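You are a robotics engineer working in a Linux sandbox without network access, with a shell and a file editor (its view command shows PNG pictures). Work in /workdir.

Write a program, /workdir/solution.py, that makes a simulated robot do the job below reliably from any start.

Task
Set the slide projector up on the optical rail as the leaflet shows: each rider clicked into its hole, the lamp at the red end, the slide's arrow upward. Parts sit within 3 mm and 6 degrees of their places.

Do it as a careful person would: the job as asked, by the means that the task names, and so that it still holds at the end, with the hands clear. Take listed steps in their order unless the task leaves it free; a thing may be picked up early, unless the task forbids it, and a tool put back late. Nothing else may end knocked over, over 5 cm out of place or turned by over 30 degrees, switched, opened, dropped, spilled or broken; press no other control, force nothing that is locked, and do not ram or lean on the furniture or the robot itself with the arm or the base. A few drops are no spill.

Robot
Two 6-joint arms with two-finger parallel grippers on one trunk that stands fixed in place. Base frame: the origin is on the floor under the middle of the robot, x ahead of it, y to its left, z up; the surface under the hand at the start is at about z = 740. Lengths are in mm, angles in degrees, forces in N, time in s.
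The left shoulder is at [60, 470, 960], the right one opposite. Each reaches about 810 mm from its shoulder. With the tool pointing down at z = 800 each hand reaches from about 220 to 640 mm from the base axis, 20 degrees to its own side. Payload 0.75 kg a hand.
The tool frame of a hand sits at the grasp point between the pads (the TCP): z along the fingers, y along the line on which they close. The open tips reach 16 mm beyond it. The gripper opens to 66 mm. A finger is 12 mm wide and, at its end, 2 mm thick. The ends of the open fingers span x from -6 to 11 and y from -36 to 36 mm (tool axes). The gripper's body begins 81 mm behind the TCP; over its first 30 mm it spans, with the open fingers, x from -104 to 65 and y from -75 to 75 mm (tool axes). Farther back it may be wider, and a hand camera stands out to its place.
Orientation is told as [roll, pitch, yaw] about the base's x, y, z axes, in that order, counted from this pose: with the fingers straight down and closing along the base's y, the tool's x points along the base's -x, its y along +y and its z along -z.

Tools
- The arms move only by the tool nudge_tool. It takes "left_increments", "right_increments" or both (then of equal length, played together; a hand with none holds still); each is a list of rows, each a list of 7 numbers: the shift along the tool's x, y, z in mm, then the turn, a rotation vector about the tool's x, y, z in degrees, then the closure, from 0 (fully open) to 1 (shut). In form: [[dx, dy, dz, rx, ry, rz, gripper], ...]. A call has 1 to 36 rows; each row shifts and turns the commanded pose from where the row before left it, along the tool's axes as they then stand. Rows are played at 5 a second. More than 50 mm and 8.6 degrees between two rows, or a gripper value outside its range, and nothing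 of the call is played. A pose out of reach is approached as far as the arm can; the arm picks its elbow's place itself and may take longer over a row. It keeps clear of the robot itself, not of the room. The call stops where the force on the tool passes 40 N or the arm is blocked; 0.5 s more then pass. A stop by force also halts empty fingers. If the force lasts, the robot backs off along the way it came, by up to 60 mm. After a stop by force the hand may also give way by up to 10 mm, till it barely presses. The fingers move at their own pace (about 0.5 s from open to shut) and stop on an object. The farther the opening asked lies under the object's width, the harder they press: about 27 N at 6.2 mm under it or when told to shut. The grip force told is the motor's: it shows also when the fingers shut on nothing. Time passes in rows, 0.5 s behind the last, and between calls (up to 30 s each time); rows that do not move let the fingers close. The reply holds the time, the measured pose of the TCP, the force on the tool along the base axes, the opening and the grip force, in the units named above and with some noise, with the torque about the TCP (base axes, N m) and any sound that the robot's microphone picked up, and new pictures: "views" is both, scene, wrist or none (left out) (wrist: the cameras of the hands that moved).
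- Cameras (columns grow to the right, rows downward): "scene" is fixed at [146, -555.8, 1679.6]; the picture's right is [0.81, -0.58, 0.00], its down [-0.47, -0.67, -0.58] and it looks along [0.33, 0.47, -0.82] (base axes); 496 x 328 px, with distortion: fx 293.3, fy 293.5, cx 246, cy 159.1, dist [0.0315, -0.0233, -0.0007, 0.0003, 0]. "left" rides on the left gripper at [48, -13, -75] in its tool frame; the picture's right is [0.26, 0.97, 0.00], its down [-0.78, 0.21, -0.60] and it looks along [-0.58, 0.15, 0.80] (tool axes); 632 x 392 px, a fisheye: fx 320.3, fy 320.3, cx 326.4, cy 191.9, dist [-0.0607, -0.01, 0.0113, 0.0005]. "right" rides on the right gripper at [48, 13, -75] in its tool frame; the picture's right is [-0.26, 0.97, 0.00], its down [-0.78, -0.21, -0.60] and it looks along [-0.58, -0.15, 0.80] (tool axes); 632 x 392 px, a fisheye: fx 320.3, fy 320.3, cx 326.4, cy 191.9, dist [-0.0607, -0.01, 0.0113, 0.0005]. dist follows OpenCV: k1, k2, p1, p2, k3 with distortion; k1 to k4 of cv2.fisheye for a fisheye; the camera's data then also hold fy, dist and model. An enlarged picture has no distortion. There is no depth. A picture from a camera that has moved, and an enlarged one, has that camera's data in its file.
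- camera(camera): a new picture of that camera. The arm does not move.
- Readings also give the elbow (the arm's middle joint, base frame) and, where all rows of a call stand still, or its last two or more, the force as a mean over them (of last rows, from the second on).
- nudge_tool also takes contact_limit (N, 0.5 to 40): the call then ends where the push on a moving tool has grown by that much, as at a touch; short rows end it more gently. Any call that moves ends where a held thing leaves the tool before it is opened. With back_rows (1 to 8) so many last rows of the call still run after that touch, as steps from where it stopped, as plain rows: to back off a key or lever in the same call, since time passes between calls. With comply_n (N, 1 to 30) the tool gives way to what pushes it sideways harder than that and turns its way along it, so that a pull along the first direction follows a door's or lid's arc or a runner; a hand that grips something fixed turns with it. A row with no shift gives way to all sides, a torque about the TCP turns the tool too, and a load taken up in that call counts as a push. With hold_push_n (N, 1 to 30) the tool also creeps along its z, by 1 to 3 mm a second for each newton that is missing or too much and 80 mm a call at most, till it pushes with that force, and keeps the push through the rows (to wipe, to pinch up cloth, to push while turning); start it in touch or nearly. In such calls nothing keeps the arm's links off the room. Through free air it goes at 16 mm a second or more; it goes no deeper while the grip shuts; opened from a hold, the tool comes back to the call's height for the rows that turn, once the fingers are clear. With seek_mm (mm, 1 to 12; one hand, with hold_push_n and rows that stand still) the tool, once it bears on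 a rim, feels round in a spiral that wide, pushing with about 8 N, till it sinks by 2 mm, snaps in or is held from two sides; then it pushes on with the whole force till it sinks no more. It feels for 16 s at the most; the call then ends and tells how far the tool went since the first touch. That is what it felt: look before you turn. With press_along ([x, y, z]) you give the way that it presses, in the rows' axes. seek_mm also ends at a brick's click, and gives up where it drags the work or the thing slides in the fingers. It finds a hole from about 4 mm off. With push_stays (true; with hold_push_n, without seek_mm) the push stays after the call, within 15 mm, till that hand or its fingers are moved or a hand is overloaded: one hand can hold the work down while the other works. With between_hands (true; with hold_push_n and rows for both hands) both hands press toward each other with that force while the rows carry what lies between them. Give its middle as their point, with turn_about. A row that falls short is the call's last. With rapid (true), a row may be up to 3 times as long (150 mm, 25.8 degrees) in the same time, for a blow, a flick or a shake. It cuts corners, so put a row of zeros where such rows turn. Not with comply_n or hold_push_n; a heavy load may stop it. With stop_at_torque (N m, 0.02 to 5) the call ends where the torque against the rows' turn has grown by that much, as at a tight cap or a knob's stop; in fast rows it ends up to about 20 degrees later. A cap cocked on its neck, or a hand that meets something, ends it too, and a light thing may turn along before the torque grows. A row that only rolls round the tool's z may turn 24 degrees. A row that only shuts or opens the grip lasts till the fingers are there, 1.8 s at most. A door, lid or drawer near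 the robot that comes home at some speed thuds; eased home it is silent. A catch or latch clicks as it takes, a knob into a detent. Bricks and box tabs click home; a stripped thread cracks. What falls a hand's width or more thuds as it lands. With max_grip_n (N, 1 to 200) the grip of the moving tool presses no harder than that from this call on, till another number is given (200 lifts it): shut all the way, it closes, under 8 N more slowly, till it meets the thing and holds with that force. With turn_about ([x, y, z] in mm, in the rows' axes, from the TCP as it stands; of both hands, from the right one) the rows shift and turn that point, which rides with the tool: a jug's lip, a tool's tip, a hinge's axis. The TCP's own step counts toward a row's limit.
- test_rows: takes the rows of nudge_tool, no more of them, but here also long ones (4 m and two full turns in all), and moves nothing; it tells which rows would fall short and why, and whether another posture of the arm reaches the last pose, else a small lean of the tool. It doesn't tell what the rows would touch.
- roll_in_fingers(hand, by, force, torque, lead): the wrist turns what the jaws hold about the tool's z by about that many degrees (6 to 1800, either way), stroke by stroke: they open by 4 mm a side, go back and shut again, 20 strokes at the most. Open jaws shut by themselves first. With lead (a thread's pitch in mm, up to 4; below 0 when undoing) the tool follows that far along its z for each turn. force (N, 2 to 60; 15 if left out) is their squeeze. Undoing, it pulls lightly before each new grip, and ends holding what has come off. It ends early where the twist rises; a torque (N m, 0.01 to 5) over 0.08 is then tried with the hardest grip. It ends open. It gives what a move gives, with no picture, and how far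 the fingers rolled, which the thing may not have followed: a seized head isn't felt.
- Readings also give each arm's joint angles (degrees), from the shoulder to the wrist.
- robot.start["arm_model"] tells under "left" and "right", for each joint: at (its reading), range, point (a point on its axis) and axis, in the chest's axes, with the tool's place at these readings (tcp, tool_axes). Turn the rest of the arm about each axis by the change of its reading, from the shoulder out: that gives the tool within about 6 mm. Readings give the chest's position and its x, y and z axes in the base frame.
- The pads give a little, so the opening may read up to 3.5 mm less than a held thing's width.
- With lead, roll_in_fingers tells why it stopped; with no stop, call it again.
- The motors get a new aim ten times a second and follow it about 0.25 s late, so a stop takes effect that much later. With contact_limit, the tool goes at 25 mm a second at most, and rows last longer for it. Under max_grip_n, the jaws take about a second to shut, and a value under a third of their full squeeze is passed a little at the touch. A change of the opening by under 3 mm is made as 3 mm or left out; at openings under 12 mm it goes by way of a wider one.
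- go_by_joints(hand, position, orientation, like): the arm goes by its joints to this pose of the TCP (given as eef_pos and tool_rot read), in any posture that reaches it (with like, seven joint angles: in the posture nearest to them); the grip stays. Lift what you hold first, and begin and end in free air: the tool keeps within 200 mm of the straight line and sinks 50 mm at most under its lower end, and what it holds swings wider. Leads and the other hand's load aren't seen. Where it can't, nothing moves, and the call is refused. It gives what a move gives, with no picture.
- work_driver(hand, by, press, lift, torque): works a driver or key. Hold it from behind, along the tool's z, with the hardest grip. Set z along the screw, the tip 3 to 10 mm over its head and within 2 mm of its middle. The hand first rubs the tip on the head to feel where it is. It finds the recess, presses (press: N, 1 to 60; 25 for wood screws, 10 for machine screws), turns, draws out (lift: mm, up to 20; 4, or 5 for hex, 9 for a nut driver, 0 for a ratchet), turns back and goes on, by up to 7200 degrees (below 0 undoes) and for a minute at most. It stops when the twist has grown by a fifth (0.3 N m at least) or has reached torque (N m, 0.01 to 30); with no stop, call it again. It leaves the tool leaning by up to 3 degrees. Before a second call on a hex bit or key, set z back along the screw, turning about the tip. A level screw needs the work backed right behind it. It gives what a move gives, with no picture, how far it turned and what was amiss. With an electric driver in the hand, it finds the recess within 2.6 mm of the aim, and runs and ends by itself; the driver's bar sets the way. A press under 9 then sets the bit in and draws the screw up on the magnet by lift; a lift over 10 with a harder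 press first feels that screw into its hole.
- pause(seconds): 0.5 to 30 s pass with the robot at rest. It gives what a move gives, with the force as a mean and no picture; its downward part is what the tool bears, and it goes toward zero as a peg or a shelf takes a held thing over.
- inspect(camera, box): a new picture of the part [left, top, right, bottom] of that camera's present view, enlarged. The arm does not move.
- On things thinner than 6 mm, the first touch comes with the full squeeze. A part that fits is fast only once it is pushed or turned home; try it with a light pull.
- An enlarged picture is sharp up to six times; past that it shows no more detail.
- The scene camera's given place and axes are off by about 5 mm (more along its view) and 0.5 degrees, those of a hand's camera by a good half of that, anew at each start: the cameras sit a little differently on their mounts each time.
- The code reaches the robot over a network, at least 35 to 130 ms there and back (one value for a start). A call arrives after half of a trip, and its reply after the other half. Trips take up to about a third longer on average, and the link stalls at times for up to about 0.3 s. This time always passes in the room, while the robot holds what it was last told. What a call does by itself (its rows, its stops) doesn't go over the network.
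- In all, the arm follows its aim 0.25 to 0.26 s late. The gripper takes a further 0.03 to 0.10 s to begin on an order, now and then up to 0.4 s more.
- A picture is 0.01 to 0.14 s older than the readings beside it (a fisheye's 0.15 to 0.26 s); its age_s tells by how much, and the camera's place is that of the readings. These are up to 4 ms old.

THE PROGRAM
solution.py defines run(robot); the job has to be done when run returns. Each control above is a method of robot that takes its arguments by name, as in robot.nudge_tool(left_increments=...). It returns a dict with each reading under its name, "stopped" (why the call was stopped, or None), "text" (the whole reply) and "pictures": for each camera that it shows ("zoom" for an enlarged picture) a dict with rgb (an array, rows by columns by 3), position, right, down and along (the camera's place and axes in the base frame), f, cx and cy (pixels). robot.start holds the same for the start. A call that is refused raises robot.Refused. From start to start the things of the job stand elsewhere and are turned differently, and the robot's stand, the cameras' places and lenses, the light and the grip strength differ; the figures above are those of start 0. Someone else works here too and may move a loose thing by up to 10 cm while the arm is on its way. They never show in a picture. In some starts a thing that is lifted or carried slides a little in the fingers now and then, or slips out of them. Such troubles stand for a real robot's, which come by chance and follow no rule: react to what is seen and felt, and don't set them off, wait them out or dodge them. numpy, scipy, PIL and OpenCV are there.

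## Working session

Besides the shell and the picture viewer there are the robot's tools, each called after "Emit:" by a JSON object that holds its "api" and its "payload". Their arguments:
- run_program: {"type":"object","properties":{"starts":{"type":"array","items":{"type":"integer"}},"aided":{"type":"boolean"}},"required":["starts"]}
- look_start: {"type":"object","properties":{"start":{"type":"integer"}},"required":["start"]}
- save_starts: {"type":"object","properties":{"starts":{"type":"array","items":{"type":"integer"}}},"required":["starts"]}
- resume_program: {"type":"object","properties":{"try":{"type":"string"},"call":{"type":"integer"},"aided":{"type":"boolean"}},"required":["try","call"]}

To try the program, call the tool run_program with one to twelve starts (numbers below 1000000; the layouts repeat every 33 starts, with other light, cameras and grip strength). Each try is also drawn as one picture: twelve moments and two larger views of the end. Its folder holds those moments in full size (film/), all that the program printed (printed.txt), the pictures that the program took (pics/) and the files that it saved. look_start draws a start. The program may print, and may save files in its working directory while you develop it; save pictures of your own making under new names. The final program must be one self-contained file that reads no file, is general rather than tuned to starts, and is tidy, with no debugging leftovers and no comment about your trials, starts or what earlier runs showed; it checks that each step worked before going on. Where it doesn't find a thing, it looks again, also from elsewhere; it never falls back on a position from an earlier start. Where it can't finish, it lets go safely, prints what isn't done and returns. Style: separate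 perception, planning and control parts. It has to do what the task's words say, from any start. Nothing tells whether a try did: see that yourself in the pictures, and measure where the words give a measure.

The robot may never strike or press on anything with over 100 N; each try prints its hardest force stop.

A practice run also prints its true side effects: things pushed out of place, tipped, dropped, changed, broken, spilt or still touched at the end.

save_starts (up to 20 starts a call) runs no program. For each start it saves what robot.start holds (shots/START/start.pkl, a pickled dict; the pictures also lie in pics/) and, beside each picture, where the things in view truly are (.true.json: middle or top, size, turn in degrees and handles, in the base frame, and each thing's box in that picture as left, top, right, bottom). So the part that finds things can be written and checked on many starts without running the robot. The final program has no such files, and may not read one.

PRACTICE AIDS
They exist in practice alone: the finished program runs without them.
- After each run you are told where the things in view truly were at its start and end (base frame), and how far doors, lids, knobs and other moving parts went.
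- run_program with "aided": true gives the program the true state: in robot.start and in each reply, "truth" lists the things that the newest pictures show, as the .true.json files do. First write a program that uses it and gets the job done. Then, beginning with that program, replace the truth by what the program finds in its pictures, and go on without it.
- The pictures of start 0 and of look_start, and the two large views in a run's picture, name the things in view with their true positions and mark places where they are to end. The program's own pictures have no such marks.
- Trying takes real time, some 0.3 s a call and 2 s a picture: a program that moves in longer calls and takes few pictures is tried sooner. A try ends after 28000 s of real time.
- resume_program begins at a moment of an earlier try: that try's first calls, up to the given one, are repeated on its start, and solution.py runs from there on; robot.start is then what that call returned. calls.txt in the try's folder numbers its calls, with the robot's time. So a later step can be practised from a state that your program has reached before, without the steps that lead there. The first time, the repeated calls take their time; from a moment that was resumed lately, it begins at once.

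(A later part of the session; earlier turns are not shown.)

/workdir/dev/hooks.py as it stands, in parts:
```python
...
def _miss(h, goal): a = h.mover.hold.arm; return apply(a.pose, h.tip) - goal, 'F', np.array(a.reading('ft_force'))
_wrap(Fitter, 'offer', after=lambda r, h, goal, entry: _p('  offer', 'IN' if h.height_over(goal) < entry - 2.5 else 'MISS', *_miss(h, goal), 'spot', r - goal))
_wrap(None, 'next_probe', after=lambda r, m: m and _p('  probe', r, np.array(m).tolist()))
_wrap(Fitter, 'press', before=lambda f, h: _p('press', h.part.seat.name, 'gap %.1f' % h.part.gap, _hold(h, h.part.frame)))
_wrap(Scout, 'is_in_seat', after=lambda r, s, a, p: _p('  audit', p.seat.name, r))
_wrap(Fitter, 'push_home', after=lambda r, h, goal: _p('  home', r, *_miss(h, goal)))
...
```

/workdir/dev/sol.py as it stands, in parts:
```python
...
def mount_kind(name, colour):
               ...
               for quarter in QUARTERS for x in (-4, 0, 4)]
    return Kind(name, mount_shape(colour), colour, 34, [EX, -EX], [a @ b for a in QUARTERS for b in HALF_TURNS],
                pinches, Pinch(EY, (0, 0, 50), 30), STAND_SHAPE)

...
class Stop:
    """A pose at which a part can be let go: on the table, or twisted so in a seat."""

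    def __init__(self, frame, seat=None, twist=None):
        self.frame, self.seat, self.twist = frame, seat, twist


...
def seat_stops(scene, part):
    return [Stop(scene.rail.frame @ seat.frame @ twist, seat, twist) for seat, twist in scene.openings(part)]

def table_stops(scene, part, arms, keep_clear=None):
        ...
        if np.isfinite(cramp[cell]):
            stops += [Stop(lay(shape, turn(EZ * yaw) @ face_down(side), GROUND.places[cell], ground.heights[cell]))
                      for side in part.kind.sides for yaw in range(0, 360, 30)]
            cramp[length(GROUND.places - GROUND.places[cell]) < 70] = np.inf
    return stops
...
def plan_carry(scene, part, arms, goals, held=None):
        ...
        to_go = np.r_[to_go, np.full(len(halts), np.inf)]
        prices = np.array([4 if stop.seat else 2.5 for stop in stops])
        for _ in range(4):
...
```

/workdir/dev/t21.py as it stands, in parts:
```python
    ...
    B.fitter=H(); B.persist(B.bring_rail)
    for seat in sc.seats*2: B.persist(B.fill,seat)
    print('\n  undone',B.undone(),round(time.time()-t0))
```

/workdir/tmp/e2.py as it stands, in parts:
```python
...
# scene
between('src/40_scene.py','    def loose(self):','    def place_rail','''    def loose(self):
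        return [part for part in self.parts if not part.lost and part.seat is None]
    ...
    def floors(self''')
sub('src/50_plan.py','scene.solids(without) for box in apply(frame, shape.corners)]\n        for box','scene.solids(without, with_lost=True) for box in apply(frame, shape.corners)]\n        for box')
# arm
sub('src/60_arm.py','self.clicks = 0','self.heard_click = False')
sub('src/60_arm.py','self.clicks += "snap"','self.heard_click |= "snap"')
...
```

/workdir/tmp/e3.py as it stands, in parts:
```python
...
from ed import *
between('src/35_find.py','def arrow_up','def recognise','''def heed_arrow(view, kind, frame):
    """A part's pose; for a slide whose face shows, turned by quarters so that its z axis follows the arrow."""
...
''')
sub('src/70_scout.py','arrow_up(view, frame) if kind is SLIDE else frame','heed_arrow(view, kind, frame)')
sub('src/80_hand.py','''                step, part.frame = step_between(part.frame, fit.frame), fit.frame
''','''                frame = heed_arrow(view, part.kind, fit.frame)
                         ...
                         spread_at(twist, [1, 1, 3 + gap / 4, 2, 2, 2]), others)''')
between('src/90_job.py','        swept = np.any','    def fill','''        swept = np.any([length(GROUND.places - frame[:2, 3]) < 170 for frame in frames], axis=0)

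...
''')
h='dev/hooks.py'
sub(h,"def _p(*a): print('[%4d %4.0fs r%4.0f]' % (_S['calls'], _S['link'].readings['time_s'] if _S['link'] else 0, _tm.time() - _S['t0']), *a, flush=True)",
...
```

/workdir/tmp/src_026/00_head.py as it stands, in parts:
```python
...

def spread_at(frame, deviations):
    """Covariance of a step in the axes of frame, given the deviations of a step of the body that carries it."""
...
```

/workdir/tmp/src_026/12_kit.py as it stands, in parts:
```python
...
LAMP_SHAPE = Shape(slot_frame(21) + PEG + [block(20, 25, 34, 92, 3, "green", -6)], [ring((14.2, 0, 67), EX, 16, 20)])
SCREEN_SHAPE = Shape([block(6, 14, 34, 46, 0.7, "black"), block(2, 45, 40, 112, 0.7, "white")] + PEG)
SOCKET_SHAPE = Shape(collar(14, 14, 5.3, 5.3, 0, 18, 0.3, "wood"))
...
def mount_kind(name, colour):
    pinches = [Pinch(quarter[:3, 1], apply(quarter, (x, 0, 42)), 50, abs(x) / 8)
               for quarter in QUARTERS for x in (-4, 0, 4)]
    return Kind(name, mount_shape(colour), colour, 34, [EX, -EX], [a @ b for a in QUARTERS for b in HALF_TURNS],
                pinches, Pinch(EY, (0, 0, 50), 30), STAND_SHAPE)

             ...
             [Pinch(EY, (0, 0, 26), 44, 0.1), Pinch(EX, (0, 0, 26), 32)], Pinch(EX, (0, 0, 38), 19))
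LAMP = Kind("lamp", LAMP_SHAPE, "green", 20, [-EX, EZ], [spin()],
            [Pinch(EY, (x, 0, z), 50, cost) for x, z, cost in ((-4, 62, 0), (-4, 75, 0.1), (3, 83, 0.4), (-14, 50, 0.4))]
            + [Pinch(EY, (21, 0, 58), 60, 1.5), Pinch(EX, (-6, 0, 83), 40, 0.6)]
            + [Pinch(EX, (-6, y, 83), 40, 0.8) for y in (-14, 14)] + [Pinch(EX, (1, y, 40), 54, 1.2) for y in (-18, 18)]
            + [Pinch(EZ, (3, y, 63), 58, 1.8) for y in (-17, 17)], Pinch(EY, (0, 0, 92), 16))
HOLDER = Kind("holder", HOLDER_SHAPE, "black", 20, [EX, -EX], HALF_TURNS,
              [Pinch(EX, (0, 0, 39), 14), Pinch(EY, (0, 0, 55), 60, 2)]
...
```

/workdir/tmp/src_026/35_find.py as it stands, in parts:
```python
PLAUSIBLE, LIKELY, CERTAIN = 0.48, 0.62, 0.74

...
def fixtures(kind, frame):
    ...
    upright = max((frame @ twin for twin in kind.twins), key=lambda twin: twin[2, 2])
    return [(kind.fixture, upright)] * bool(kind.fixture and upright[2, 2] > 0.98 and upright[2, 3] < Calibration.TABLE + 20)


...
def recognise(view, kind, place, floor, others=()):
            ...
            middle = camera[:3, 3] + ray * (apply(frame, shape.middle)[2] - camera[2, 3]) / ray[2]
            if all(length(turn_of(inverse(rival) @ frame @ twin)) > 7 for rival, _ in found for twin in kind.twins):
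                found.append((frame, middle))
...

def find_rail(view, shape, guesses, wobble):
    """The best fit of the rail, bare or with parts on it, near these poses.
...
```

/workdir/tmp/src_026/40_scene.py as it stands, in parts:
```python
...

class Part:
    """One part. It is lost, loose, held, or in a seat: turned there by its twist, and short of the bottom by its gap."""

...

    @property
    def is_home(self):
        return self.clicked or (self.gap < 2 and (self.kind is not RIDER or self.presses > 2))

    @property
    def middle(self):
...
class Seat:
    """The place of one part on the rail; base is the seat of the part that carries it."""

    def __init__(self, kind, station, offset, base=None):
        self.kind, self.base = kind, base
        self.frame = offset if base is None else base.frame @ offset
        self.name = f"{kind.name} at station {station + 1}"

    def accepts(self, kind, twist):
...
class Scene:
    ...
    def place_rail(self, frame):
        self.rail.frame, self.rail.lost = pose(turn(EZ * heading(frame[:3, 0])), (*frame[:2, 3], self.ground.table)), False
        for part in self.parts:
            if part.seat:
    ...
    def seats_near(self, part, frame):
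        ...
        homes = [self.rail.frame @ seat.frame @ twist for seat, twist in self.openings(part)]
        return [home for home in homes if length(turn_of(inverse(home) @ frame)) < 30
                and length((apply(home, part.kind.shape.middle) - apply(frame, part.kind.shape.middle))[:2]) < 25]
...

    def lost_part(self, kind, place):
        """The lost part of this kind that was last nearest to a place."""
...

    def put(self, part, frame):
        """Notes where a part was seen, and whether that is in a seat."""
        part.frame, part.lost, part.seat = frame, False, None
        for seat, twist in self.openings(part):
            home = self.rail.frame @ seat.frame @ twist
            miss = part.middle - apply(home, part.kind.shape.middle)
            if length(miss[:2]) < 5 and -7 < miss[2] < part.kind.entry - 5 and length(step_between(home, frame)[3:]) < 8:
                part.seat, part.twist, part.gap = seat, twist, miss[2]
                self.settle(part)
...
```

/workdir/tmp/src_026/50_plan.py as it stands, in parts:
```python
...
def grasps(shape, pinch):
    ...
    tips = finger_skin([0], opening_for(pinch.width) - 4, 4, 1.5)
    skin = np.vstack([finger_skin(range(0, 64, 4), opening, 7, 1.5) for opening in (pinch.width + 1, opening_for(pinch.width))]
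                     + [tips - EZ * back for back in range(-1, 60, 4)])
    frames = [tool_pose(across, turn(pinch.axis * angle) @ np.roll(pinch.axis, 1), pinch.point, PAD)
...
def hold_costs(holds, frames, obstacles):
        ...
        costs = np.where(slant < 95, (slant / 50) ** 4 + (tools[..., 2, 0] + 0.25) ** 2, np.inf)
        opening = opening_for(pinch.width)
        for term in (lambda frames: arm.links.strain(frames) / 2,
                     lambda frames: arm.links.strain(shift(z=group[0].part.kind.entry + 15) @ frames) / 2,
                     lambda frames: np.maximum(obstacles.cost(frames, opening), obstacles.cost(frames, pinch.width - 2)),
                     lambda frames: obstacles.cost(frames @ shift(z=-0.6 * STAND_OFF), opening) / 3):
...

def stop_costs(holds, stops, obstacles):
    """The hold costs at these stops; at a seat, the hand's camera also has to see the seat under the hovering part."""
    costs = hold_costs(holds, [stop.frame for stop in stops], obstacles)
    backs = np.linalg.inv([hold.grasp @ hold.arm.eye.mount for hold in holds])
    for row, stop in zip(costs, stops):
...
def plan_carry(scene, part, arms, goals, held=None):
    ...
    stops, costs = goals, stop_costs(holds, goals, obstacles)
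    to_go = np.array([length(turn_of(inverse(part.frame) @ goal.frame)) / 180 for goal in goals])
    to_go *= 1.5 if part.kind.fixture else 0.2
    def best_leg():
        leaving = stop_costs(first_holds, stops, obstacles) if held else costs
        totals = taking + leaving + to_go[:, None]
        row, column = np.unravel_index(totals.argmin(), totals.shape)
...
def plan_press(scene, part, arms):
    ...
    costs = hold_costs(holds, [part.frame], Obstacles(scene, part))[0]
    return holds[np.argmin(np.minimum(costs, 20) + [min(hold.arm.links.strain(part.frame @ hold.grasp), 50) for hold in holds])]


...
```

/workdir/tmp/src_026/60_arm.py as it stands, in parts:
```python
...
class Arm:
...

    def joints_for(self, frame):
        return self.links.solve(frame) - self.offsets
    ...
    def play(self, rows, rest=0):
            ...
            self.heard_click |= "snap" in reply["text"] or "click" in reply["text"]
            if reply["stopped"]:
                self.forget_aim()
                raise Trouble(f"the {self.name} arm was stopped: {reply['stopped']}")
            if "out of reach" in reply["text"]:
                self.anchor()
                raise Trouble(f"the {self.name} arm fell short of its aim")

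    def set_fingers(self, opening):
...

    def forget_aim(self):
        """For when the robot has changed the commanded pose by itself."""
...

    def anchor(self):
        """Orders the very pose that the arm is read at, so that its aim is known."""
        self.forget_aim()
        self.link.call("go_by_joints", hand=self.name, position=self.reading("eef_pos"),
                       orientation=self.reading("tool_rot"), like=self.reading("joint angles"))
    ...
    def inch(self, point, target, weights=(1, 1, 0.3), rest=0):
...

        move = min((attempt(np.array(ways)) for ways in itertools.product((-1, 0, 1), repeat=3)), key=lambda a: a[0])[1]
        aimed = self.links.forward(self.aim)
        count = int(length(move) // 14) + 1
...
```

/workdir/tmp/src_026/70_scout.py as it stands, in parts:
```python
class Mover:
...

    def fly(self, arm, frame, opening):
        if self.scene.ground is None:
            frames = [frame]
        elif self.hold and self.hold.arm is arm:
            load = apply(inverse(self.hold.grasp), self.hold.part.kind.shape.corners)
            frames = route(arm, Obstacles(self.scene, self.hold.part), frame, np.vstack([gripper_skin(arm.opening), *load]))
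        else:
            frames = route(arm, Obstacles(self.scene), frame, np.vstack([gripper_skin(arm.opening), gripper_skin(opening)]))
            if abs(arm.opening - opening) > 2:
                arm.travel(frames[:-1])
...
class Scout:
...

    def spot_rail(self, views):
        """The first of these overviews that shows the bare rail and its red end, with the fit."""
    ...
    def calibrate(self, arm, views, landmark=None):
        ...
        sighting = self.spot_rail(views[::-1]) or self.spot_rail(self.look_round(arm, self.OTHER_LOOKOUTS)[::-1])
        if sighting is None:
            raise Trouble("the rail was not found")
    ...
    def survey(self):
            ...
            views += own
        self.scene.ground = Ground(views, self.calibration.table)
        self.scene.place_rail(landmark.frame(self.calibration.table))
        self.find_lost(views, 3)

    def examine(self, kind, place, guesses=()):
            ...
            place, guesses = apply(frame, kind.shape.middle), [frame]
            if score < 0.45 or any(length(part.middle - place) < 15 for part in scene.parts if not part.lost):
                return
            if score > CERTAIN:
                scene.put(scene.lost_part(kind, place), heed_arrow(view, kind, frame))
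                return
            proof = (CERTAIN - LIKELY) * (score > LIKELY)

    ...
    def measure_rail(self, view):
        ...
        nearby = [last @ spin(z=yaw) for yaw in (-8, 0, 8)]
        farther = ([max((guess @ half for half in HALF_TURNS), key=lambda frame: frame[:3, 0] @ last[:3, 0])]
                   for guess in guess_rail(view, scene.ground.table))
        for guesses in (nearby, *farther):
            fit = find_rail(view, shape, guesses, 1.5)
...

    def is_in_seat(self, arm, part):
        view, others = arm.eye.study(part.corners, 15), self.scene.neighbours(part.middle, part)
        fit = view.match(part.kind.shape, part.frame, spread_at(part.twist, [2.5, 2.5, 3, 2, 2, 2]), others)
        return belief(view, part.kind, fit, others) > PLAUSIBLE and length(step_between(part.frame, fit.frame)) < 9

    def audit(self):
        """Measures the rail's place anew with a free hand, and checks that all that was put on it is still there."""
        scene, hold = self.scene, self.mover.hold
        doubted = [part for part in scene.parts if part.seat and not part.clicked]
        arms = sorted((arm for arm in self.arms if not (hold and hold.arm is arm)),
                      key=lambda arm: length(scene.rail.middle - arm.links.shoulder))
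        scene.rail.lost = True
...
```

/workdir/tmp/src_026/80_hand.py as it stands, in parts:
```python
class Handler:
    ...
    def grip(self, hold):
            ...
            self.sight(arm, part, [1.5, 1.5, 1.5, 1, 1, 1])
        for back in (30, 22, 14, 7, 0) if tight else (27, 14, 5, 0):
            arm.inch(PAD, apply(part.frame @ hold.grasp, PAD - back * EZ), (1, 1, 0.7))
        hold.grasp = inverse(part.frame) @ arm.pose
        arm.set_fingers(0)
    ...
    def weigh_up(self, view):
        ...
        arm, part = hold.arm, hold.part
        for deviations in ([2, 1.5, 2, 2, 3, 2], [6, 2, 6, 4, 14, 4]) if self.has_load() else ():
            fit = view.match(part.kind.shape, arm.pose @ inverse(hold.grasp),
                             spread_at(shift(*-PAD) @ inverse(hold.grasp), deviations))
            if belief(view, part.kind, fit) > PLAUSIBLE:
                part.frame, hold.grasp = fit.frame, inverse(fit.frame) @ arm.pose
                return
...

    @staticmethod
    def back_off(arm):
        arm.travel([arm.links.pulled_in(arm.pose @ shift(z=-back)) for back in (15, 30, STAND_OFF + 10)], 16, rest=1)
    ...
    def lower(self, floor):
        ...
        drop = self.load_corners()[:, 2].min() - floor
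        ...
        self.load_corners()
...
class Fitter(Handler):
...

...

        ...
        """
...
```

```bash
cd /workdir/dev; cat > e1.py <<'E'
from ed import *
# --- kit
sub('src/12_kit.py','block(2, 45, 40, 112, 0.7, "white")','block(2.1, 45, 40, 112, 0.7, "white")')
sub('src/12_kit.py','''               for quarter in QUARTERS for x in (-4, 0, 4)]
''','''               for quarter in QUARTERS for x in (-4, 0, 4)]
    pinches += [Pinch(EX, apply(quarter, (0, 0, 44)), 6, 1.5) for quarter in QUARTERS]
''')
between('src/12_kit.py','LAMP = Kind(','HOLDER = Kind(','''LAMP = Kind("lamp", LAMP_SHAPE, "green", 20, [-EX, EZ], [spin()],
            [Pinch(EY, (-4, 0, 62), 50), Pinch(EY, (-4, 0, 75), 50, 0.1), Pinch(EY, (3, 0, 83), 50, 0.4),
             Pinch(EY, (-14, 0, 50), 50, 0.4), Pinch(EY, (21, 0, 58), 60, 1.5), Pinch(EX, (-6, 0, 83), 40, 0.6)]
            + [Pinch(EX, (-6, y, 83), 40, 0.8) for y in (-14, 14)] + [Pinch(EX, (1, y, 40), 54, 1.2) for y in (-18, 18)]
            + [Pinch(EZ, (3, y, 63), 58, 1.8) for y in (-17, 17)], Pinch(EY, (0, 0, 92), 16))
''')
# --- arm
sub('src/60_arm.py','''            if reply["stopped"]:
                self.forget_aim()
                raise Trouble(f"the {self.name} arm was stopped: {reply['stopped']}")
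            if "out of reach" in reply["text"]:
                self.anchor()
                raise Trouble(f"the {self.name} arm fell short of its aim")
''','''            if reply["stopped"] or "out of reach" in reply["text"]:
                self.anchor()
                raise Trouble(f"the {self.name} arm fell short of its aim: {reply['stopped'] or 'out of reach'}")
''')
between('src/60_arm.py','    def forget_aim','        self.link.call("go_by_joints"','''    def anchor(self):
        """Orders the very pose that the arm is read at, so that its aim is known."""
        self.aim, self.sag = self.joints, np.zeros(6)
''')
sub('src/60_arm.py','''        move = min((attempt(np.array(ways)) for ways in itertools.product((-1, 0, 1), repeat=3)), key=lambda a: a[0])[1]
''','''        attempts = [attempt(np.array(ways)) for ways in itertools.product((-1, 0, 1), repeat=3)]
        move = min(attempts, key=lambda entry: entry[0])[1]
''')
# --- scene
between('src/40_scene.py','    """One part. It is lost','    @property\n    def middle','''    """One part: lost, loose, held, or in a seat. There it is turned by its twist and short of the bottom by its gap."""

    def __init__(self, kind):
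        self.kind = kind
        self.frame, self.lost, self.sought = None, True, False
        self.seat, self.twist, self.gap = None, None, 0.0
        self.clicked, self.leans, self.presses = False, False, 0
        self.setbacks = Counter()

    @property
    def is_home(self):
        if self.kind is RIDER:
            return self.clicked or (self.gap < 2 and self.presses > 2)
        return self.gap < max(2, self.kind.entry / 11) and not self.leans

    def encloses(self, kind, frame):
        """Whether a part that seems to be at this pose is really just a piece of this one."""
        centres = apply(inverse(self.frame) @ frame, kind.shape.corners.mean(1))
        return (length(self.middle - apply(frame, kind.shape.middle)) < 12
                or kind is HOLDER and (self.kind.shape.distance(centres) < 2.5).mean() > 0.6)

''')
sub('src/40_scene.py','''    """The place of one part on the rail; base is the seat of the part that carries it."""
''','''    """The place of one part on the rail; base is the seat of the part that carries it.

    The part is brought in along the slope, which keeps the filter away from the lamp's body.
    """
''')
sub('src/40_scene.py','''        self.name = f"{kind.name} at station {station + 1}"
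''','''        self.slope = EZ + 0.3 * EX * (kind is FILTER)
        self.name = f"{kind.name} at station {station + 1}"
''')
sub('src/40_scene.py','''        self.rail.frame, self.rail.lost = pose(turn(EZ * heading(frame[:3, 0])), (*frame[:2, 3], self.ground.table)), False
''','''        self.rail.frame = pose(turn(EZ * heading(frame[:3, 0])), (*frame[:2, 3], self.ground.table))
        self.rail.lost = False
''')
sub('src/40_scene.py','''        part.frame, part.lost, part.seat = frame, False, None
''','''        part.frame, part.lost, part.seat, part.leans = frame, False, None, False
''')
sub('src/40_scene.py','''            if length(miss[:2]) < 5 and -7 < miss[2] < part.kind.entry - 5 and length(step_between(home, frame)[3:]) < 8:
''','''            if length(miss[:2]) < 5 and -7 < miss[2] < part.kind.entry - 5 and angle_apart(home, frame) < 8:
''')
sub('src/40_scene.py','length(turn_of(inverse(home) @ frame)) < 30','angle_apart(home, frame) < 30')
sub('src/00_head.py','''def spread_at(''','''def angle_apart(start, end):
    return length(turn_of(inverse(start) @ end))


def spread_at(''')
sub('src/35_find.py','length(turn_of(inverse(rival) @ frame @ twin)) > 7','angle_apart(rival, frame @ twin) > 7')
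sub('src/35_find.py','PLAUSIBLE, LIKELY, CERTAIN = 0.48, 0.62, 0.74','FAINT, PLAUSIBLE, LIKELY, CERTAIN = 0.36, 0.48, 0.62, 0.74')
sub('src/35_find.py','''    return [(kind.fixture, upright)] * bool(kind.fixture and upright[2, 2] > 0.98 and upright[2, 3] < Calibration.TABLE + 20)
''','''    stands = kind.fixture and upright[2, 2] > 0.98 and upright[2, 3] < Calibration.TABLE + 20
    return [(kind.fixture, upright)] if stands else []
''')
sub('src/35_find.py','''def find_rail(''','''def turned_like(frame, model):
    """The pose or its half turn, whichever points the same way as the model."""
    return max((frame @ half for half in HALF_TURNS), key=lambda turned: turned[:3, 0] @ model[:3, 0])


def find_rail(''')
# --- plan
sub('src/50_plan.py','length(turn_of(inverse(part.frame) @ goal.frame)) / 180','angle_apart(part.frame, goal.frame) / 180')
sub('src/50_plan.py','''def stop_costs(holds, stops, obstacles):
    """The hold costs at these stops; at a seat, the hand's camera also has to see the seat under the hovering part."""
    costs = hold_costs(holds, [stop.frame for stop in stops], obstacles)
''','''def stop_costs(holds, stops, obstacles, rise=0):
    """The hold costs for letting go this far above these stops. The hand's camera has to see a seat under the part."""
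    costs = rise / 2 + hold_costs(holds, [shift(z=rise) @ stop.frame for stop in stops], obstacles)
''')
sub('src/50_plan.py','''        leaving = stop_costs(first_holds, stops, obstacles) if held else costs
''','''        leaving = np.min([stop_costs([held], stops, obstacles, rise) for rise in (0, 3, 6)], 0) if held else costs
''')
sub('src/50_plan.py','''    skin = np.vstack([finger_skin(range(0, 64, 4), opening, 7, 1.5) for opening in (pinch.width + 1, opening_for(pinch.width))]
''','''    openings = (pinch.width + 1, opening_for(pinch.width))
    skin = np.vstack([finger_skin(range(0, 64, 4), opening, 7, 1.5) for opening in openings]
''')
sub('src/50_plan.py','''        opening = opening_for(pinch.width)
        for term''','''        opening, shut = opening_for(pinch.width), pinch.width - 2
        for term''')
sub('src/50_plan.py','obstacles.cost(frames, pinch.width - 2)','obstacles.cost(frames, shut)')
sub('src/50_plan.py','''    return holds[np.argmin(np.minimum(costs, 20) + [min(hold.arm.links.strain(part.frame @ hold.grasp), 50) for hold in holds])]
''','''    strains = [hold.arm.links.strain(part.frame @ hold.grasp) for hold in holds]
    return holds[np.argmin(np.minimum(costs, 20) + np.minimum(strains, 50))]
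''')
# --- scout
between('src/70_scout.py','    def spot_rail','        if sighting is None:','''    def spot_rail(self, views, landmark):
        """The last of these overviews that shows the bare rail, with the fit."""
        for view in views[::-1]:
            for guess in guess_rail(view, self.calibration.table):
                guesses = [turned_like(guess, landmark.frame(0))] if landmark else [guess @ half for half in HALF_TURNS]
                fit = find_rail(view, RAIL_SHAPE, guesses, 2.5)
                if shows_rail(view, RAIL_SHAPE, fit) and (fit.count > 170 or colour_share(view, RAIL, fit.frame) > 0.1):
                    return view, fit
        return None

    def calibrate(self, arm, views, landmark=None):
        """Finds the arm's joint offsets from the rail, seen from several sides. Adds these views to the others."""
        sighting = (self.spot_rail(views, landmark)
                    or self.spot_rail(self.look_round(arm, self.OTHER_LOOKOUTS), landmark))
''')
sub('src/70_scout.py','''        self.scene.ground = Ground(views, self.calibration.table)
        self.scene.place_rail(landmark.frame(self.calibration.table))
''','''        frames = [landmark.frame(self.calibration.table) @ half for half in HALF_TURNS]
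        redness = [sum(colour_share(view, RAIL, frame) ** 2 for view in views) for frame in frames]
        if np.ptp(redness) < 0.1:
            raise Trouble("the rail's red end was not found")
        self.scene.ground = Ground(views, self.calibration.table)
        self.scene.place_rail(frames[np.argmax(redness)])
''')
sub('src/70_scout.py','''            if score < 0.45 or any(length(part.middle - place) < 15 for part in scene.parts if not part.lost):
                return
            if score > CERTAIN:
                scene.put(scene.lost_part(kind, place), heed_arrow(view, kind, frame))
                return
''','''            if score < 0.45 or any(part.encloses(kind, frame) for part in scene.parts if not part.lost):
                return
            if score > CERTAIN:
                scene.discover(kind, heed_arrow(view, kind, frame))
                return
''')
between('src/40_scene.py','    def lost_part','    def put(','''    def discover(self, kind, frame):
        """Notes that a lost part is at this pose, and forgets parts that turn out to be pieces of it."""
        found = min((part for part in self.parts if part.lost and part.kind is kind),
                    key=lambda part: 1e3 if part.frame is None else length(part.middle - frame[:3, 3]))
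        self.put(found, frame)
        for part in self.loose():
            if part is not found and found.encloses(part.kind, part.frame):
                self.lose(part)
                part.frame = None

''')
sub('src/70_scout.py','''        farther = ([max((guess @ half for half in HALF_TURNS), key=lambda frame: frame[:3, 0] @ last[:3, 0])]
                   for guess in guess_rail(view, scene.ground.table))
''','''        farther = [[turned_like(guess, last)] for guess in guess_rail(view, scene.ground.table)]
''')
between('src/70_scout.py','    def is_in_seat','    def audit','''    def is_in_seat(self, arm, part):
        """Whether a part shows in its seat. Notes if it leans, unless that is told by another part of its column."""
        view, others = arm.eye.study(part.corners, 15), self.scene.neighbours(part.middle, part)
        fit = view.match(part.kind.shape, part.frame, spread_at(part.twist, [2.5, 2.5, 3, 2, 2, 2]), others)
        if belief(view, part.kind, fit, others) < FAINT or length(step_between(part.frame, fit.frame)) > 11:
            return False
        tilt = angle_between((fit.frame @ inverse(part.twist))[:3, 2], EZ)
        part.leans = tilt > MOST_TILT and part.kind not in (RIDER, HOLDER, FILTER)
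        return True

''')
sub('src/40_scene.py','''class Part:''','''MOST_TILT = 2.0


class Part:''')
sub('src/70_scout.py','''            frames = route(arm, Obstacles(self.scene, self.hold.part), frame, np.vstack([gripper_skin(arm.opening), *load]))
        else:
            frames = route(arm, Obstacles(self.scene), frame, np.vstack([gripper_skin(arm.opening), gripper_skin(opening)]))
''','''            frames = route(arm, Obstacles(self.scene, self.hold.part), frame, np.vstack([skin, *load]))
        else:
            frames = route(arm, Obstacles(self.scene), frame, np.vstack([skin, gripper_skin(opening)]))
''')
sub('src/70_scout.py','''    def fly(self, arm, frame, opening):
''','''    def fly(self, arm, frame, opening):
        skin = gripper_skin(arm.opening)
''')
# --- hand
sub('src/80_hand.py','''        for back in (30, 22, 14, 7, 0) if tight else (27, 14, 5, 0):
            arm.inch(PAD, apply(part.frame @ hold.grasp, PAD - back * EZ), (1, 1, 0.7))
''','''        for back in (30, 22, 14, 7, 0, 0, 0) if tight else (27, 14, 5, 0, 0, 0):
            target = apply(part.frame @ hold.grasp, PAD - back * EZ)
            arm.inch(PAD, target, (1, 1, 0.7))
            if back == 0 and (length(apply(arm.pose, PAD) - target) < 2 or arm.touches):
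                break
''')
sub('src/60_arm.py','''    def joints_for(''','''    @property
    def touches(self):
        return self.push > 5.5

    def joints_for(''')
between('src/80_hand.py','        for deviations in ([2, 1.5, 2, 2, 3, 2]','            if belief(view, part.kind, fit) > PLAUSIBLE','''        firm, slipped = [2, 1.5, min(2, hold.width / 6), 2, 3, 2], [6, 2, 6, 4, 14, 4]
        for pivot, deviations in ((0, firm), (0, slipped), (-45, slipped), (45, slipped)) if self.has_load() else ():
            held = spin(y=pivot) @ shift(*-PAD) @ inverse(hold.grasp)
            fit = view.match(part.kind.shape, arm.pose @ shift(*PAD) @ held, spread_at(held, deviations))
''')
sub('src/80_hand.py','''            if belief(view, part.kind, fit) > PLAUSIBLE:
''','''            if belief(view, part.kind, fit) > (LIKELY if pivot else PLAUSIBLE):
''')
sub('src/80_hand.py','''        self.shift_load(apply(hold.arm.pose, self.tip) - drop * EZ, (min(drop, 10), 3, -2))
''','''        base = apply(hold.arm.pose, self.tip) - drop * EZ
        for height in (min(drop, 10), 3, -2, -2, -2):
            self.shift_load(base, [height])
            if hold.arm.touches or self.height_over(base) < 0.5:
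                break
''')
between('src/80_hand.py','    def find_seat','    def line_up','''    def find_seat(self, view, seat, part, expected=None):
        """Measures a seat's pose with a part over it.

        The whole assembly is fitted; then, as pegs have some play, also the part that bears a slot alone.
        """
        scene, host = self.scene, self.scene.host(seat)
        deviations = [5, 5, 1.5, 0.4, 0.4, 1.5] if expected is None else [1.5, 1.5, 1, 0.4, 0.4, 0.6]
        fit = view.match(scene.assembly(seat.frame, scene.mounted(part)), scene.rail.frame @ seat.frame
                         if expected is None else expected, deviations, [(part.kind.shape, part.frame)])
        if fit.count < 25 and expected is None:
            raise Trouble(f"the place of the {seat.name} is hidden")
        if fit.count > 25 and fit.support < (0.45 if expected is None else FAINT):
            scene.lose(scene.rail)
            raise Trouble("the rail is not where it was")
        scene.place_rail(fit.frame @ inverse(seat.frame))
        if host.kind in (LAMP, HOLDER):
            fit = view.match(scene.assembly(seat.frame, [host]), fit.frame, [1.2, 1.2, 1, 1, 1.5, 0.8],
                             scene.neighbours(fit.frame[:3, 3], host))
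            if fit.count > 25 and fit.support < FAINT:
                scene.lose(scene.rail)
                raise Trouble(f"the {host.kind.name} is not where it was")
        return fit.frame

''')
between('src/80_hand.py','    def offer','    @staticmethod\n    def bear_down','''    def offer(self, goal, entry, slope):
        """Lowers the held part, steering all the way, till it is in the seat's mouth or bears on something.

        Gives the spot at which its foot came down.
        """
        arm, gap, drag = self.mover.hold.arm, self.height_over(goal) - entry, 1.5
        for _ in range(8):
            gap = 2.5 + 0.55 * (gap - 2.5)
            self.shift_load(goal + max(gap - 5, 0) * (slope - EZ), [entry + gap])
            spot = apply(arm.pose, self.tip)
            gap, drag = min(gap, spot[2] - goal[2] - entry), np.clip(arm.push, drag, 4)
            if arm.push > 7 and self.height_over(goal) > entry + 8:
                return spot
            if gap < 1 or gap < 7 and arm.touches or gap < 5 and length((spot - goal)[:2]) < 0.7:
                break
        for _ in range(4):
            self.shift_load(goal, [max(self.height_over(goal) - 4.5, entry - 5.5)])
            if not arm.touches:
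                spot = apply(arm.pose, self.tip)
            if self.height_over(goal) < entry - 4 or arm.push > drag + 4:
                break
        for force in (9, 12):
            if entry - 4.5 < self.height_over(goal) < entry - 0.7:
                arm.lean(force, self.tip)
        return spot

    def has_entered(self, goal, home):
        """Whether the held part is in its seat's mouth, rather than on the rim, beside it or swung aside."""
        arm, part = self.mover.hold.arm, self.mover.hold.part
        if self.height_over(goal) > part.kind.entry - 2.5 or length((apply(arm.pose, self.tip) - goal)[:2]) > 7:
            return False
        if part.kind is RIDER:
            return True
        self.weigh_up(arm.eye.study(self.load_corners(), 8))
        return angle_apart(home, part.frame) < 10

''')
sub('src/80_hand.py','''        for force in (8, 10, 12, 14):
''','''        for force in (8, 10) if part.kind is FILTER else (8, 10, 12, 14):
''')
between('src/80_hand.py','    def insert','    def confirm','''    def hover(self, stop, place):
        """Holds the part still and square over its seat. Gives the seat's pose, measured anew."""
        hold = self.mover.hold
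        for height in (HOVER + 3, HOVER):
            above = shift(z=hold.part.kind.entry) @ place @ shift(*height * stop.seat.slope)
            hold.arm.travel([above @ stop.twist @ hold.grasp], 10, rest=1)
            place = self.line_up(stop.seat, place)
            if angle_apart(place @ stop.twist, hold.part.frame) < 1.6:
                break
        return place

    def insert(self, stop):
        """Puts the held part into a seat, probing round its mouth if need be, and lets go of it."""
        scene, hold, seat, twist = self.scene, self.mover.hold, stop.seat, stop.twist
        arm, part, entry = hold.arm, hold.part, hold.part.kind.entry
        hold.foot, misses = inverse(twist), []
        self.mover.move(arm, shift(z=entry + HOVER + 16) @ stop.frame @ hold.grasp)
        place = self.line_up(seat)
        for _ in range(self.PROBES):
            place, arm.heard_click = self.hover(stop, place), False
            goal = apply(place, (*next_probe(misses), 0))
            x, y, _ = apply(inverse(place), self.offer(goal, entry, scene.rail.frame[:3, :3] @ seat.slope))
            entered = self.has_entered(goal, place @ twist)
            if entered and self.push_home(goal):
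                break
            misses.append((x, y) if part.kind is not RIDER else (x, np.nan) if entered else (np.nan, y))
            self.shift_load(apply(arm.pose, self.tip), [12, HOVER + 14])
        else:
            raise Trouble(f"the {seat.name} did not go in")
        if self.height_over(goal) < -5 and not arm.heard_click:
            scene.lose(scene.rail)
            raise Trouble(f"nothing held the {seat.name} up")
        part.seat, part.twist, part.gap, part.presses = seat, twist, self.height_over(goal), 0
        scene.settle(part)
        self.release(arm, hold.width)
        self.confirm(arm, part)

    def press(self, hold):
        """Presses a part home with the fingertips on its crown, harder each time. One that leans is drawn upright."""
        arm, part = hold.arm, hold.part
        tip = apply(inverse(part.twist @ hold.grasp), hold.pinch.point)
        part.presses += 1
        self.mover.move(arm, shift(z=50) @ part.frame @ hold.grasp)
        self.sight(arm, part, spread_at(part.twist, [5, 5, 5, 2, 2, 2]))
        upright = part.frame @ inverse(part.twist)
        crown = apply(upright, hold.pinch.point)
        arm.set_fingers(hold.width)
        for gap in (32, 18, 8, 3, -1):
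            arm.inch(tip, crown + gap * EZ)
        overhang = (upright[:3, 2] - EZ) * (crown[2] - self.scene.rail.corners[:, 2].max())
        for share in (0, 0.5, 1) if part.leans else ():
            arm.inch(tip, crown - share * overhang - 4 * EZ)
        arm.heard_click = False
        self.bear_down(arm, tip, min({RIDER: 28, FILTER: 8}.get(part.kind, 16) + 4 * part.presses, 36))
        self.back_off(arm)
        arm.set_fingers(FULL_OPENING)
        self.confirm(arm, part)

''')
sub('src/80_hand.py','''        """Checks in a picture that a part is in its seat, and how far down."""
        scene, seat, twist, gap = self.scene, part.seat, part.twist, max(part.gap, 0)
''','''        """Checks by its click or in a picture that a part is in its seat, and how far down."""
        scene, seat, twist, gap = self.scene, part.seat, part.twist, max(part.gap, 0)
        part.clicked = part.kind is RIDER and arm.heard_click
''')
# --- job
sub('src/90_job.py','''            self.put_away()
            self.fitter.press(plan_press(scene, scene.occupant(seat), self.arms))
            return scene.occupant(seat).presses > 3
''','''            if scene.occupant(seat).presses >= self.PRESSES:
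                return True
            self.put_away()
            self.fitter.press(plan_press(scene, scene.occupant(seat), self.arms))
            return False
''')
sub('src/90_job.py','TRIES, ROUNDS, PATIENCE = 9, 3, 45','TRIES, PRESSES, ROUNDS, PATIENCE = 9, 4, 4, 45')
sub('src/90_job.py','''            part.sought = False
''','''            part.sought, part.presses = False, min(part.presses, self.PRESSES - 1)
''')
between('src/90_job.py','            for seat in self.scene.seats:\n                self.persist(self.fill','            if self.persist(self.check)','''            self.follow_leaflet()
''')
sub('src/90_job.py','''    def build(self):''','''    def follow_leaflet(self):
        """Fills the seats in order. One whose part is boxed in waits, and is tried again after each later one."""
        waiting = []
        for seat in self.scene.seats:
            waiting = [due for due in [*waiting, seat] if self.persist(self.fill, due) and not self.scene.is_done(due)]

    def build(self):''')
between('src/90_job.py','        def goals_of(part):\n            return [stop for stop in seat_stops','    def check','''        def goals_of(part):
            return [stop for stop in seat_stops(scene, part)
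                    if stop.seat is seat and seat.accepts(part.kind, stop.twist)]

        parts = sorted((part for part in scene.parts if part.kind is seat.kind and not part.lost
                        and not (part.seat and scene.is_filled(part.seat))),
                       key=lambda part: part.middle @ scene.rail.frame[:3, 0])
        arms = [nearest_arm(self.arms, part.middle) for part in parts]
        handiest = [part for part, arm in zip(parts, arms) if arm is arms[0] or self.mover.hold]
        return not parts or not (self.carry(handiest, goals_of) or self.carry(parts, goals_of))

''')
sub('dev/hooks.py',"after=lambda r, h, goal, entry: _p('  offer'","after=lambda r, h, goal, entry, slope: _p('  offer'")
sub('dev/hooks.py',"_p('  audit', p.seat.name, r))","_p('  audit', p.seat.name, r, 'LEANS' * bool(p.leans)))")
E
python3 e1.py && cd .. && ./build.sh && cd dev && python3 flake.py; python3 t21.py '026_start155'; python3 t21.py 026_start142
```

```text
unused ['_']
unknown attrs ['Refused', 'accumulate', 'as_matrix', 'as_rotvec', 'sliding_window_view', 'stride_tricks']
unused local stop_costs {'row'}
long lines [620, 871, 1483, 1537] lines 2431
== 026_start155
  rid r0/0 c0.1>T [ 528. -516.] r0/23;  haul [545.  34.] -133 [428. -24.] -90 r2/38 0.3
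  rid l1/15 c0.0>1 l1/15 c0.0 Pl2/11;  rid l1/8 c0.0>2 l1/7 c0.0 Pl2/11;  rid l0/-21 c0.3>3 l0/-8 c0.4 Pl2/22;  rid r1/8 c0.0>4 r1/8 c0.0 Pr2/11;  rid r1/15 c0.0>5 r1/15 c0.0 Pr2/11;  hol l0/15 c0.0>2 l0/15 c0.0 Pl4/11;  hol l3/15 c0.8>3 l3/15 c0.1 Pl4/22;  hol r0/23 c0.1>4 r0/23 c1.8 Pr4/11;  scr r0/7 c0.0>5 r0/7 c0.0 Pr2/11;  blu r1/23 c0.1>2 r1/23 c0.8 Pl16/11;  sli r1/15 c0.0>3 r1/15 c0.3 Pl16/22;  red r1/15 c0.0>4 r1/15 c0.2 Pr16/11;  lam l2/53 c1.6>1 l2/-38 c1.1 HALT;  lam l0/15 c0.0>1 l0/15 c0.0 Pl12/11;
  undone ['yellow filter at station 1'] 35
== 026_start142
  rid l1/15 c0.0>T [448. 260.] l1/15;  rid r1/21 c0.0>T [ 528. -508.] r1/8;  haul [573.  26.] -92 [428. -16.] -90 l0/30 0.3
  rid l1/15 c0.0>1 l1/15 c0.0 Pl2/11;  rid l1/8 c0.0>2 l1/8 c0.0 Pl2/11;  rid l0/15 c0.1>3 l0/15 c0.1 Pl2/22;  rid r1/8 c0.0>4 r1/8 c0.0 Pr2/11;  rid r1/15 c0.4>5 r1/15 c0.0 Pr2/11;  lam l1/60 c2.9>1 l1/-30 c1.6 Pl12/11;  hol l3/7 c0.3>2 l3/7 c0.0 Pl4/11;  hol l3/15 c0.7>3 l3/15 c0.1 Pl4/22;  hol r0/23 c0.1>4 r0/23 c1.8 Pr4/11;  scr r0/7 c0.1>5 r0/8 c0.0 Pr2/11;  yel l0/15 c1.4>1 l0/15 c1.6 Pl16/11;  blu r1/23 c0.1>2 r1/22 c1.1 Pl16/11;  sli r1/15 c0.0>3 r1/15 c0.3 Pl16/22;  red r1/15 c0.1>4 r1/15 c0.2 Pr16/11;
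  undone [] 27
```

```bash
cd /workdir/dev; cat > e2.py <<'E'
from ed import *
sub('dev/t21.py',"    for seat in sc.seats*2: B.persist(B.fill,seat)","    B.follow_leaflet()")
sub('src/12_kit.py','''    return Kind(name, mount_shape(colour), colour, 34, [EX, -EX], [a @ b for a in QUARTERS for b in HALF_TURNS],
''','''    return Kind(name, mount_shape(colour), colour, 34, [EX, -EX, -EZ], [a @ b for a in QUARTERS for b in HALF_TURNS],
''')
sub('src/50_plan.py','''    """A pose at which a part can be let go: on the table, or twisted so in a seat."""

    def __init__(self, frame, seat=None, twist=None):
        self.frame, self.seat, self.twist = frame, seat, twist
''','''    """A pose at which a part can be let go, on the table or twisted so in a seat, and the price of halting there."""

    def __init__(self, frame, price, seat=None, twist=None):
        self.frame, self.price, self.seat, self.twist = frame, price, seat, twist
''')
sub('src/50_plan.py','Stop(scene.rail.frame @ seat.frame @ twist, seat, twist)','Stop(scene.rail.frame @ seat.frame @ twist, 4, seat, twist)')
sub('src/50_plan.py','''            stops += [Stop(lay(shape, turn(EZ * yaw) @ face_down(side), GROUND.places[cell], ground.heights[cell]))
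                      for side in part.kind.sides for yaw in range(0, 360, 30)]
''','''            for side, yaw in itertools.product(part.kind.sides, range(0, 360, 30)):
                frame = lay(shape, turn(EZ * yaw) @ face_down(side), GROUND.places[cell], ground.heights[cell])
                stops.append(Stop(frame, 7 if part.kind.fixture and side[2] else 2.5))
''')
sub('src/50_plan.py','[4 if stop.seat else 2.5 for stop in stops]','[stop.price for stop in stops]')
E
python3 e2.py; cd ..; ./build.sh; for n in $(cd dev; python3 flake.py | grep long | grep -oP '\[.*\]' | tr -d '[],'); do sed -n ${n}p dev/sol.py; done; cd dev; (OMP_NUM_THREADS=1 python3 t21.py '026_start1[45]*' > ../tmp/o1.txt & OMP_NUM_THREADS=1 python3 t21.py '026_start13*' > ../tmp/o2.txt; wait); cat ../tmp/o2.txt ../tmp/o1.txt | grep -oP '==.*|lam .*|undone.*' | sed -E 's/ P[lr][0-9]+\/-?[0-9]+//g; s/hol [^;]*;//g; s/scr [^;]*;//; s/  +/ /g'
```

```text
                blur = max(0.6 + picture.focal / 2500, 0.5 * width * picture.focal / length(apply(frame, points)).mean())
        guesses.append(pose(turn(EZ * yaws[np.argmax([score[cell] for score in scores])]), (*GROUND.places[cell], height)))
        self.gaps = {part: clear_of([part.corners]) for part in scene.loose() if length(part.middle[:2] - self.start[:2]) < 380}
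        links = 3 + self.squeeze(paths).sum(-1) / 2 + length(steps) / 200 + np.where(abs(steps[..., 2]) > 125, np.inf, 0)
== 026_start132
lam l4/30 c0.4>T [504. 46.] l4/30; lam r1/45 c0.9>1 r1/-45 c1.6; yel l0/15 c0.0>1 l0/15 c1.6; blu r1/8 c0.0>2 r1/7 c0.2; sli r1/8 c0.0>3 r1/7 c0.2; red r1/8 c0.0>4 r1/7 c0.2;
undone [] 27
== 026_start133
lam l8/-45 c1.6>1 l8/45 c1.8; yel l0/15 c0.0>1 l0/15 c1.6; blu r1/15 c0.0>2 r1/15 c0.2; sli r1/8 c0.0>3 r1/8 c0.2; red r1/8 c0.0>4 r1/7 c0.2;
undone [] 23
== 026_start134
lam l4/37 c0.4>T [536. 46.] l4/37; lam r1/45 c0.9>1 r1/-45 c1.6; yel l2/15 c0.0>1 l2/15 c1.6; blu r1/8 c0.0>2 r1/8 c0.2; sli r1/8 c0.0>3 r1/8 c0.2; red r1/8 c0.0>4 r1/8 c0.2;
undone [] 20
== 026_start135
lam l10/45 c1.2>T [414. -64.] l10/45; lam r4/15 c0.0>T [ 560. -545.] r4/15; lam r1/45 c0.9>1 r1/-45 c1.6; yel l0/15 c0.0>1 l0/15 c1.6; blu r1/8 c0.0>2 r1/8 c0.2; sli r1/8 c0.0>3 r1/8 c0.2; red r1/8 c0.0>4 r1/7 c0.2;
undone [] 39
== 026_start137
lam l4/63 c3.8>1 l4/-30 c1.0; yel l2/16 c0.0>1 l2/15 c1.6; blu r1/30 c0.2>2 r1/30 c1.6; sli r1/23 c0.1>3 r1/23 c0.4; red r1/8 c0.0>4 r1/8 c0.2;
undone [] 12
== 026_start138
lam l0/15 c0.4>1 l0/15 c0.0; yel l2/15 c0.0>1 l2/15 c1.6; blu r1/16 c0.0>2 r1/15 c0.2; sli r1/8 c0.0>3 r1/8 c0.2; red r1/8 c0.0>4 r1/7 c0.2;
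undone [] 9
== 026_start139
lam l1/39 c0.6>2 l1/-45 c1.6 HALT; lam r0/15 c0.0>1 r0/15 c0.3; yel l0/15 c0.0>1 l0/15 c1.6; blu r1/8 c0.0>2 r1/7 c0.2; sli r1/8 c0.0>3 r1/7 c0.2; red r1/8 c0.0>4 r1/8 c0.2;
undone [] 11
== 026_start140
lam l4/37 c1.3>T [532. 46.] l4/37; lam r1/45 c0.9>1 r1/-45 c1.6; yel l0/15 c0.0>1 l0/15 c1.6; blu r1/15 c0.0>2 r1/15 c0.2; sli r1/7 c0.0>3 r1/8 c0.2; red r1/8 c0.0>4 r1/8 c0.2;
undone [] 24
== 026_start142
lam l1/60 c2.9>1 l1/-30 c1.6; yel l0/15 c1.4>1 l0/15 c1.6; blu r1/23 c0.1>2 r1/22 c1.1; sli r1/15 c0.0>3 r1/15 c0.3; red r1/15 c0.1>4 r1/15 c0.2;
undone [] 20
== 026_start143
lam l2/35 c0.8>1 l2/-52 c2.3 HALT; lam l0/8 c0.0>1 l0/8 c0.0; yel l2/15 c0.0>1 l2/15 c1.6; blu r1/8 c0.0>2 r1/8 c0.2; sli r1/8 c0.0>3 r1/8 c0.2; red r1/8 c0.0>4 r1/8 c0.2;
undone [] 25
== 026_start145
lam l0/15 c0.4>1 l0/15 c0.0; yel l0/15 c0.0>1 l0/15 c1.6; blu r1/11 c0.0>2 r1/8 c0.2; sli r1/8 c0.0>3 r1/7 c0.2; red r1/8 c0.0>4 r1/8 c0.2;
undone [] 15
== 026_start155
lam l2/53 c1.6>1 l2/-38 c1.1 HALT; lam l0/15 c0.0>1 l0/15 c0.0; yel l12/15 c0.0>2 l12/15 c0.0 HALT; yel l0/7 c0.2>1 l0/7 c1.6; blu r1/23 c0.1>2 r1/23 c0.8; sli r1/15 c0.0>3 r1/15 c0.3; red r1/15 c0.0>4 r1/15 c0.2;
undone [] 42
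```

```bash
cd /workdir/dev; cat > e3.py <<'E'
from ed import *
sub('src/20_picture.py','''                blur = max(0.6 + picture.focal / 2500, 0.5 * width * picture.focal / length(apply(frame, points)).mean())
''','''                scale = picture.focal / length(apply(frame, points)).mean()
                blur = max(0.6 + picture.focal / 2500, 0.5 * width * scale)
''')
sub('src/30_ground.py','''        guesses.append(pose(turn(EZ * yaws[np.argmax([score[cell] for score in scores])]), (*GROUND.places[cell], height)))
''','''        yaw = yaws[np.argmax([score[cell] for score in scores])]
        guesses.append(pose(turn(EZ * yaw), (*GROUND.places[cell], height)))
''')
sub('src/55_haul.py','''        self.gaps = {part: clear_of([part.corners]) for part in scene.loose() if length(part.middle[:2] - self.start[:2]) < 380}
''','''        self.gaps = {part: clear_of([part.corners]) for part in scene.loose()
                     if length(part.middle[:2] - self.start[:2]) < 380}
''')
sub('src/55_haul.py','''        links = 3 + self.squeeze(paths).sum(-1) / 2 + length(steps) / 200 + np.where(abs(steps[..., 2]) > 125, np.inf, 0)
''','''        links = np.where(abs(steps[..., 2]) > 125, np.inf, 3 + self.squeeze(paths).sum(-1) / 2 + length(steps) / 200)
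''')
E
python3 e3.py; cd ..; ./build.sh; ./mk.sh; (cd dev; python3 flake.py); cp -r src tmp/src_027
```

```text
unused ['_']
unknown attrs ['Refused', 'accumulate', 'as_matrix', 'as_rotvec', 'sliding_window_view', 'stride_tricks']
unused local stop_costs {'row'}
long lines [] lines 2435
```

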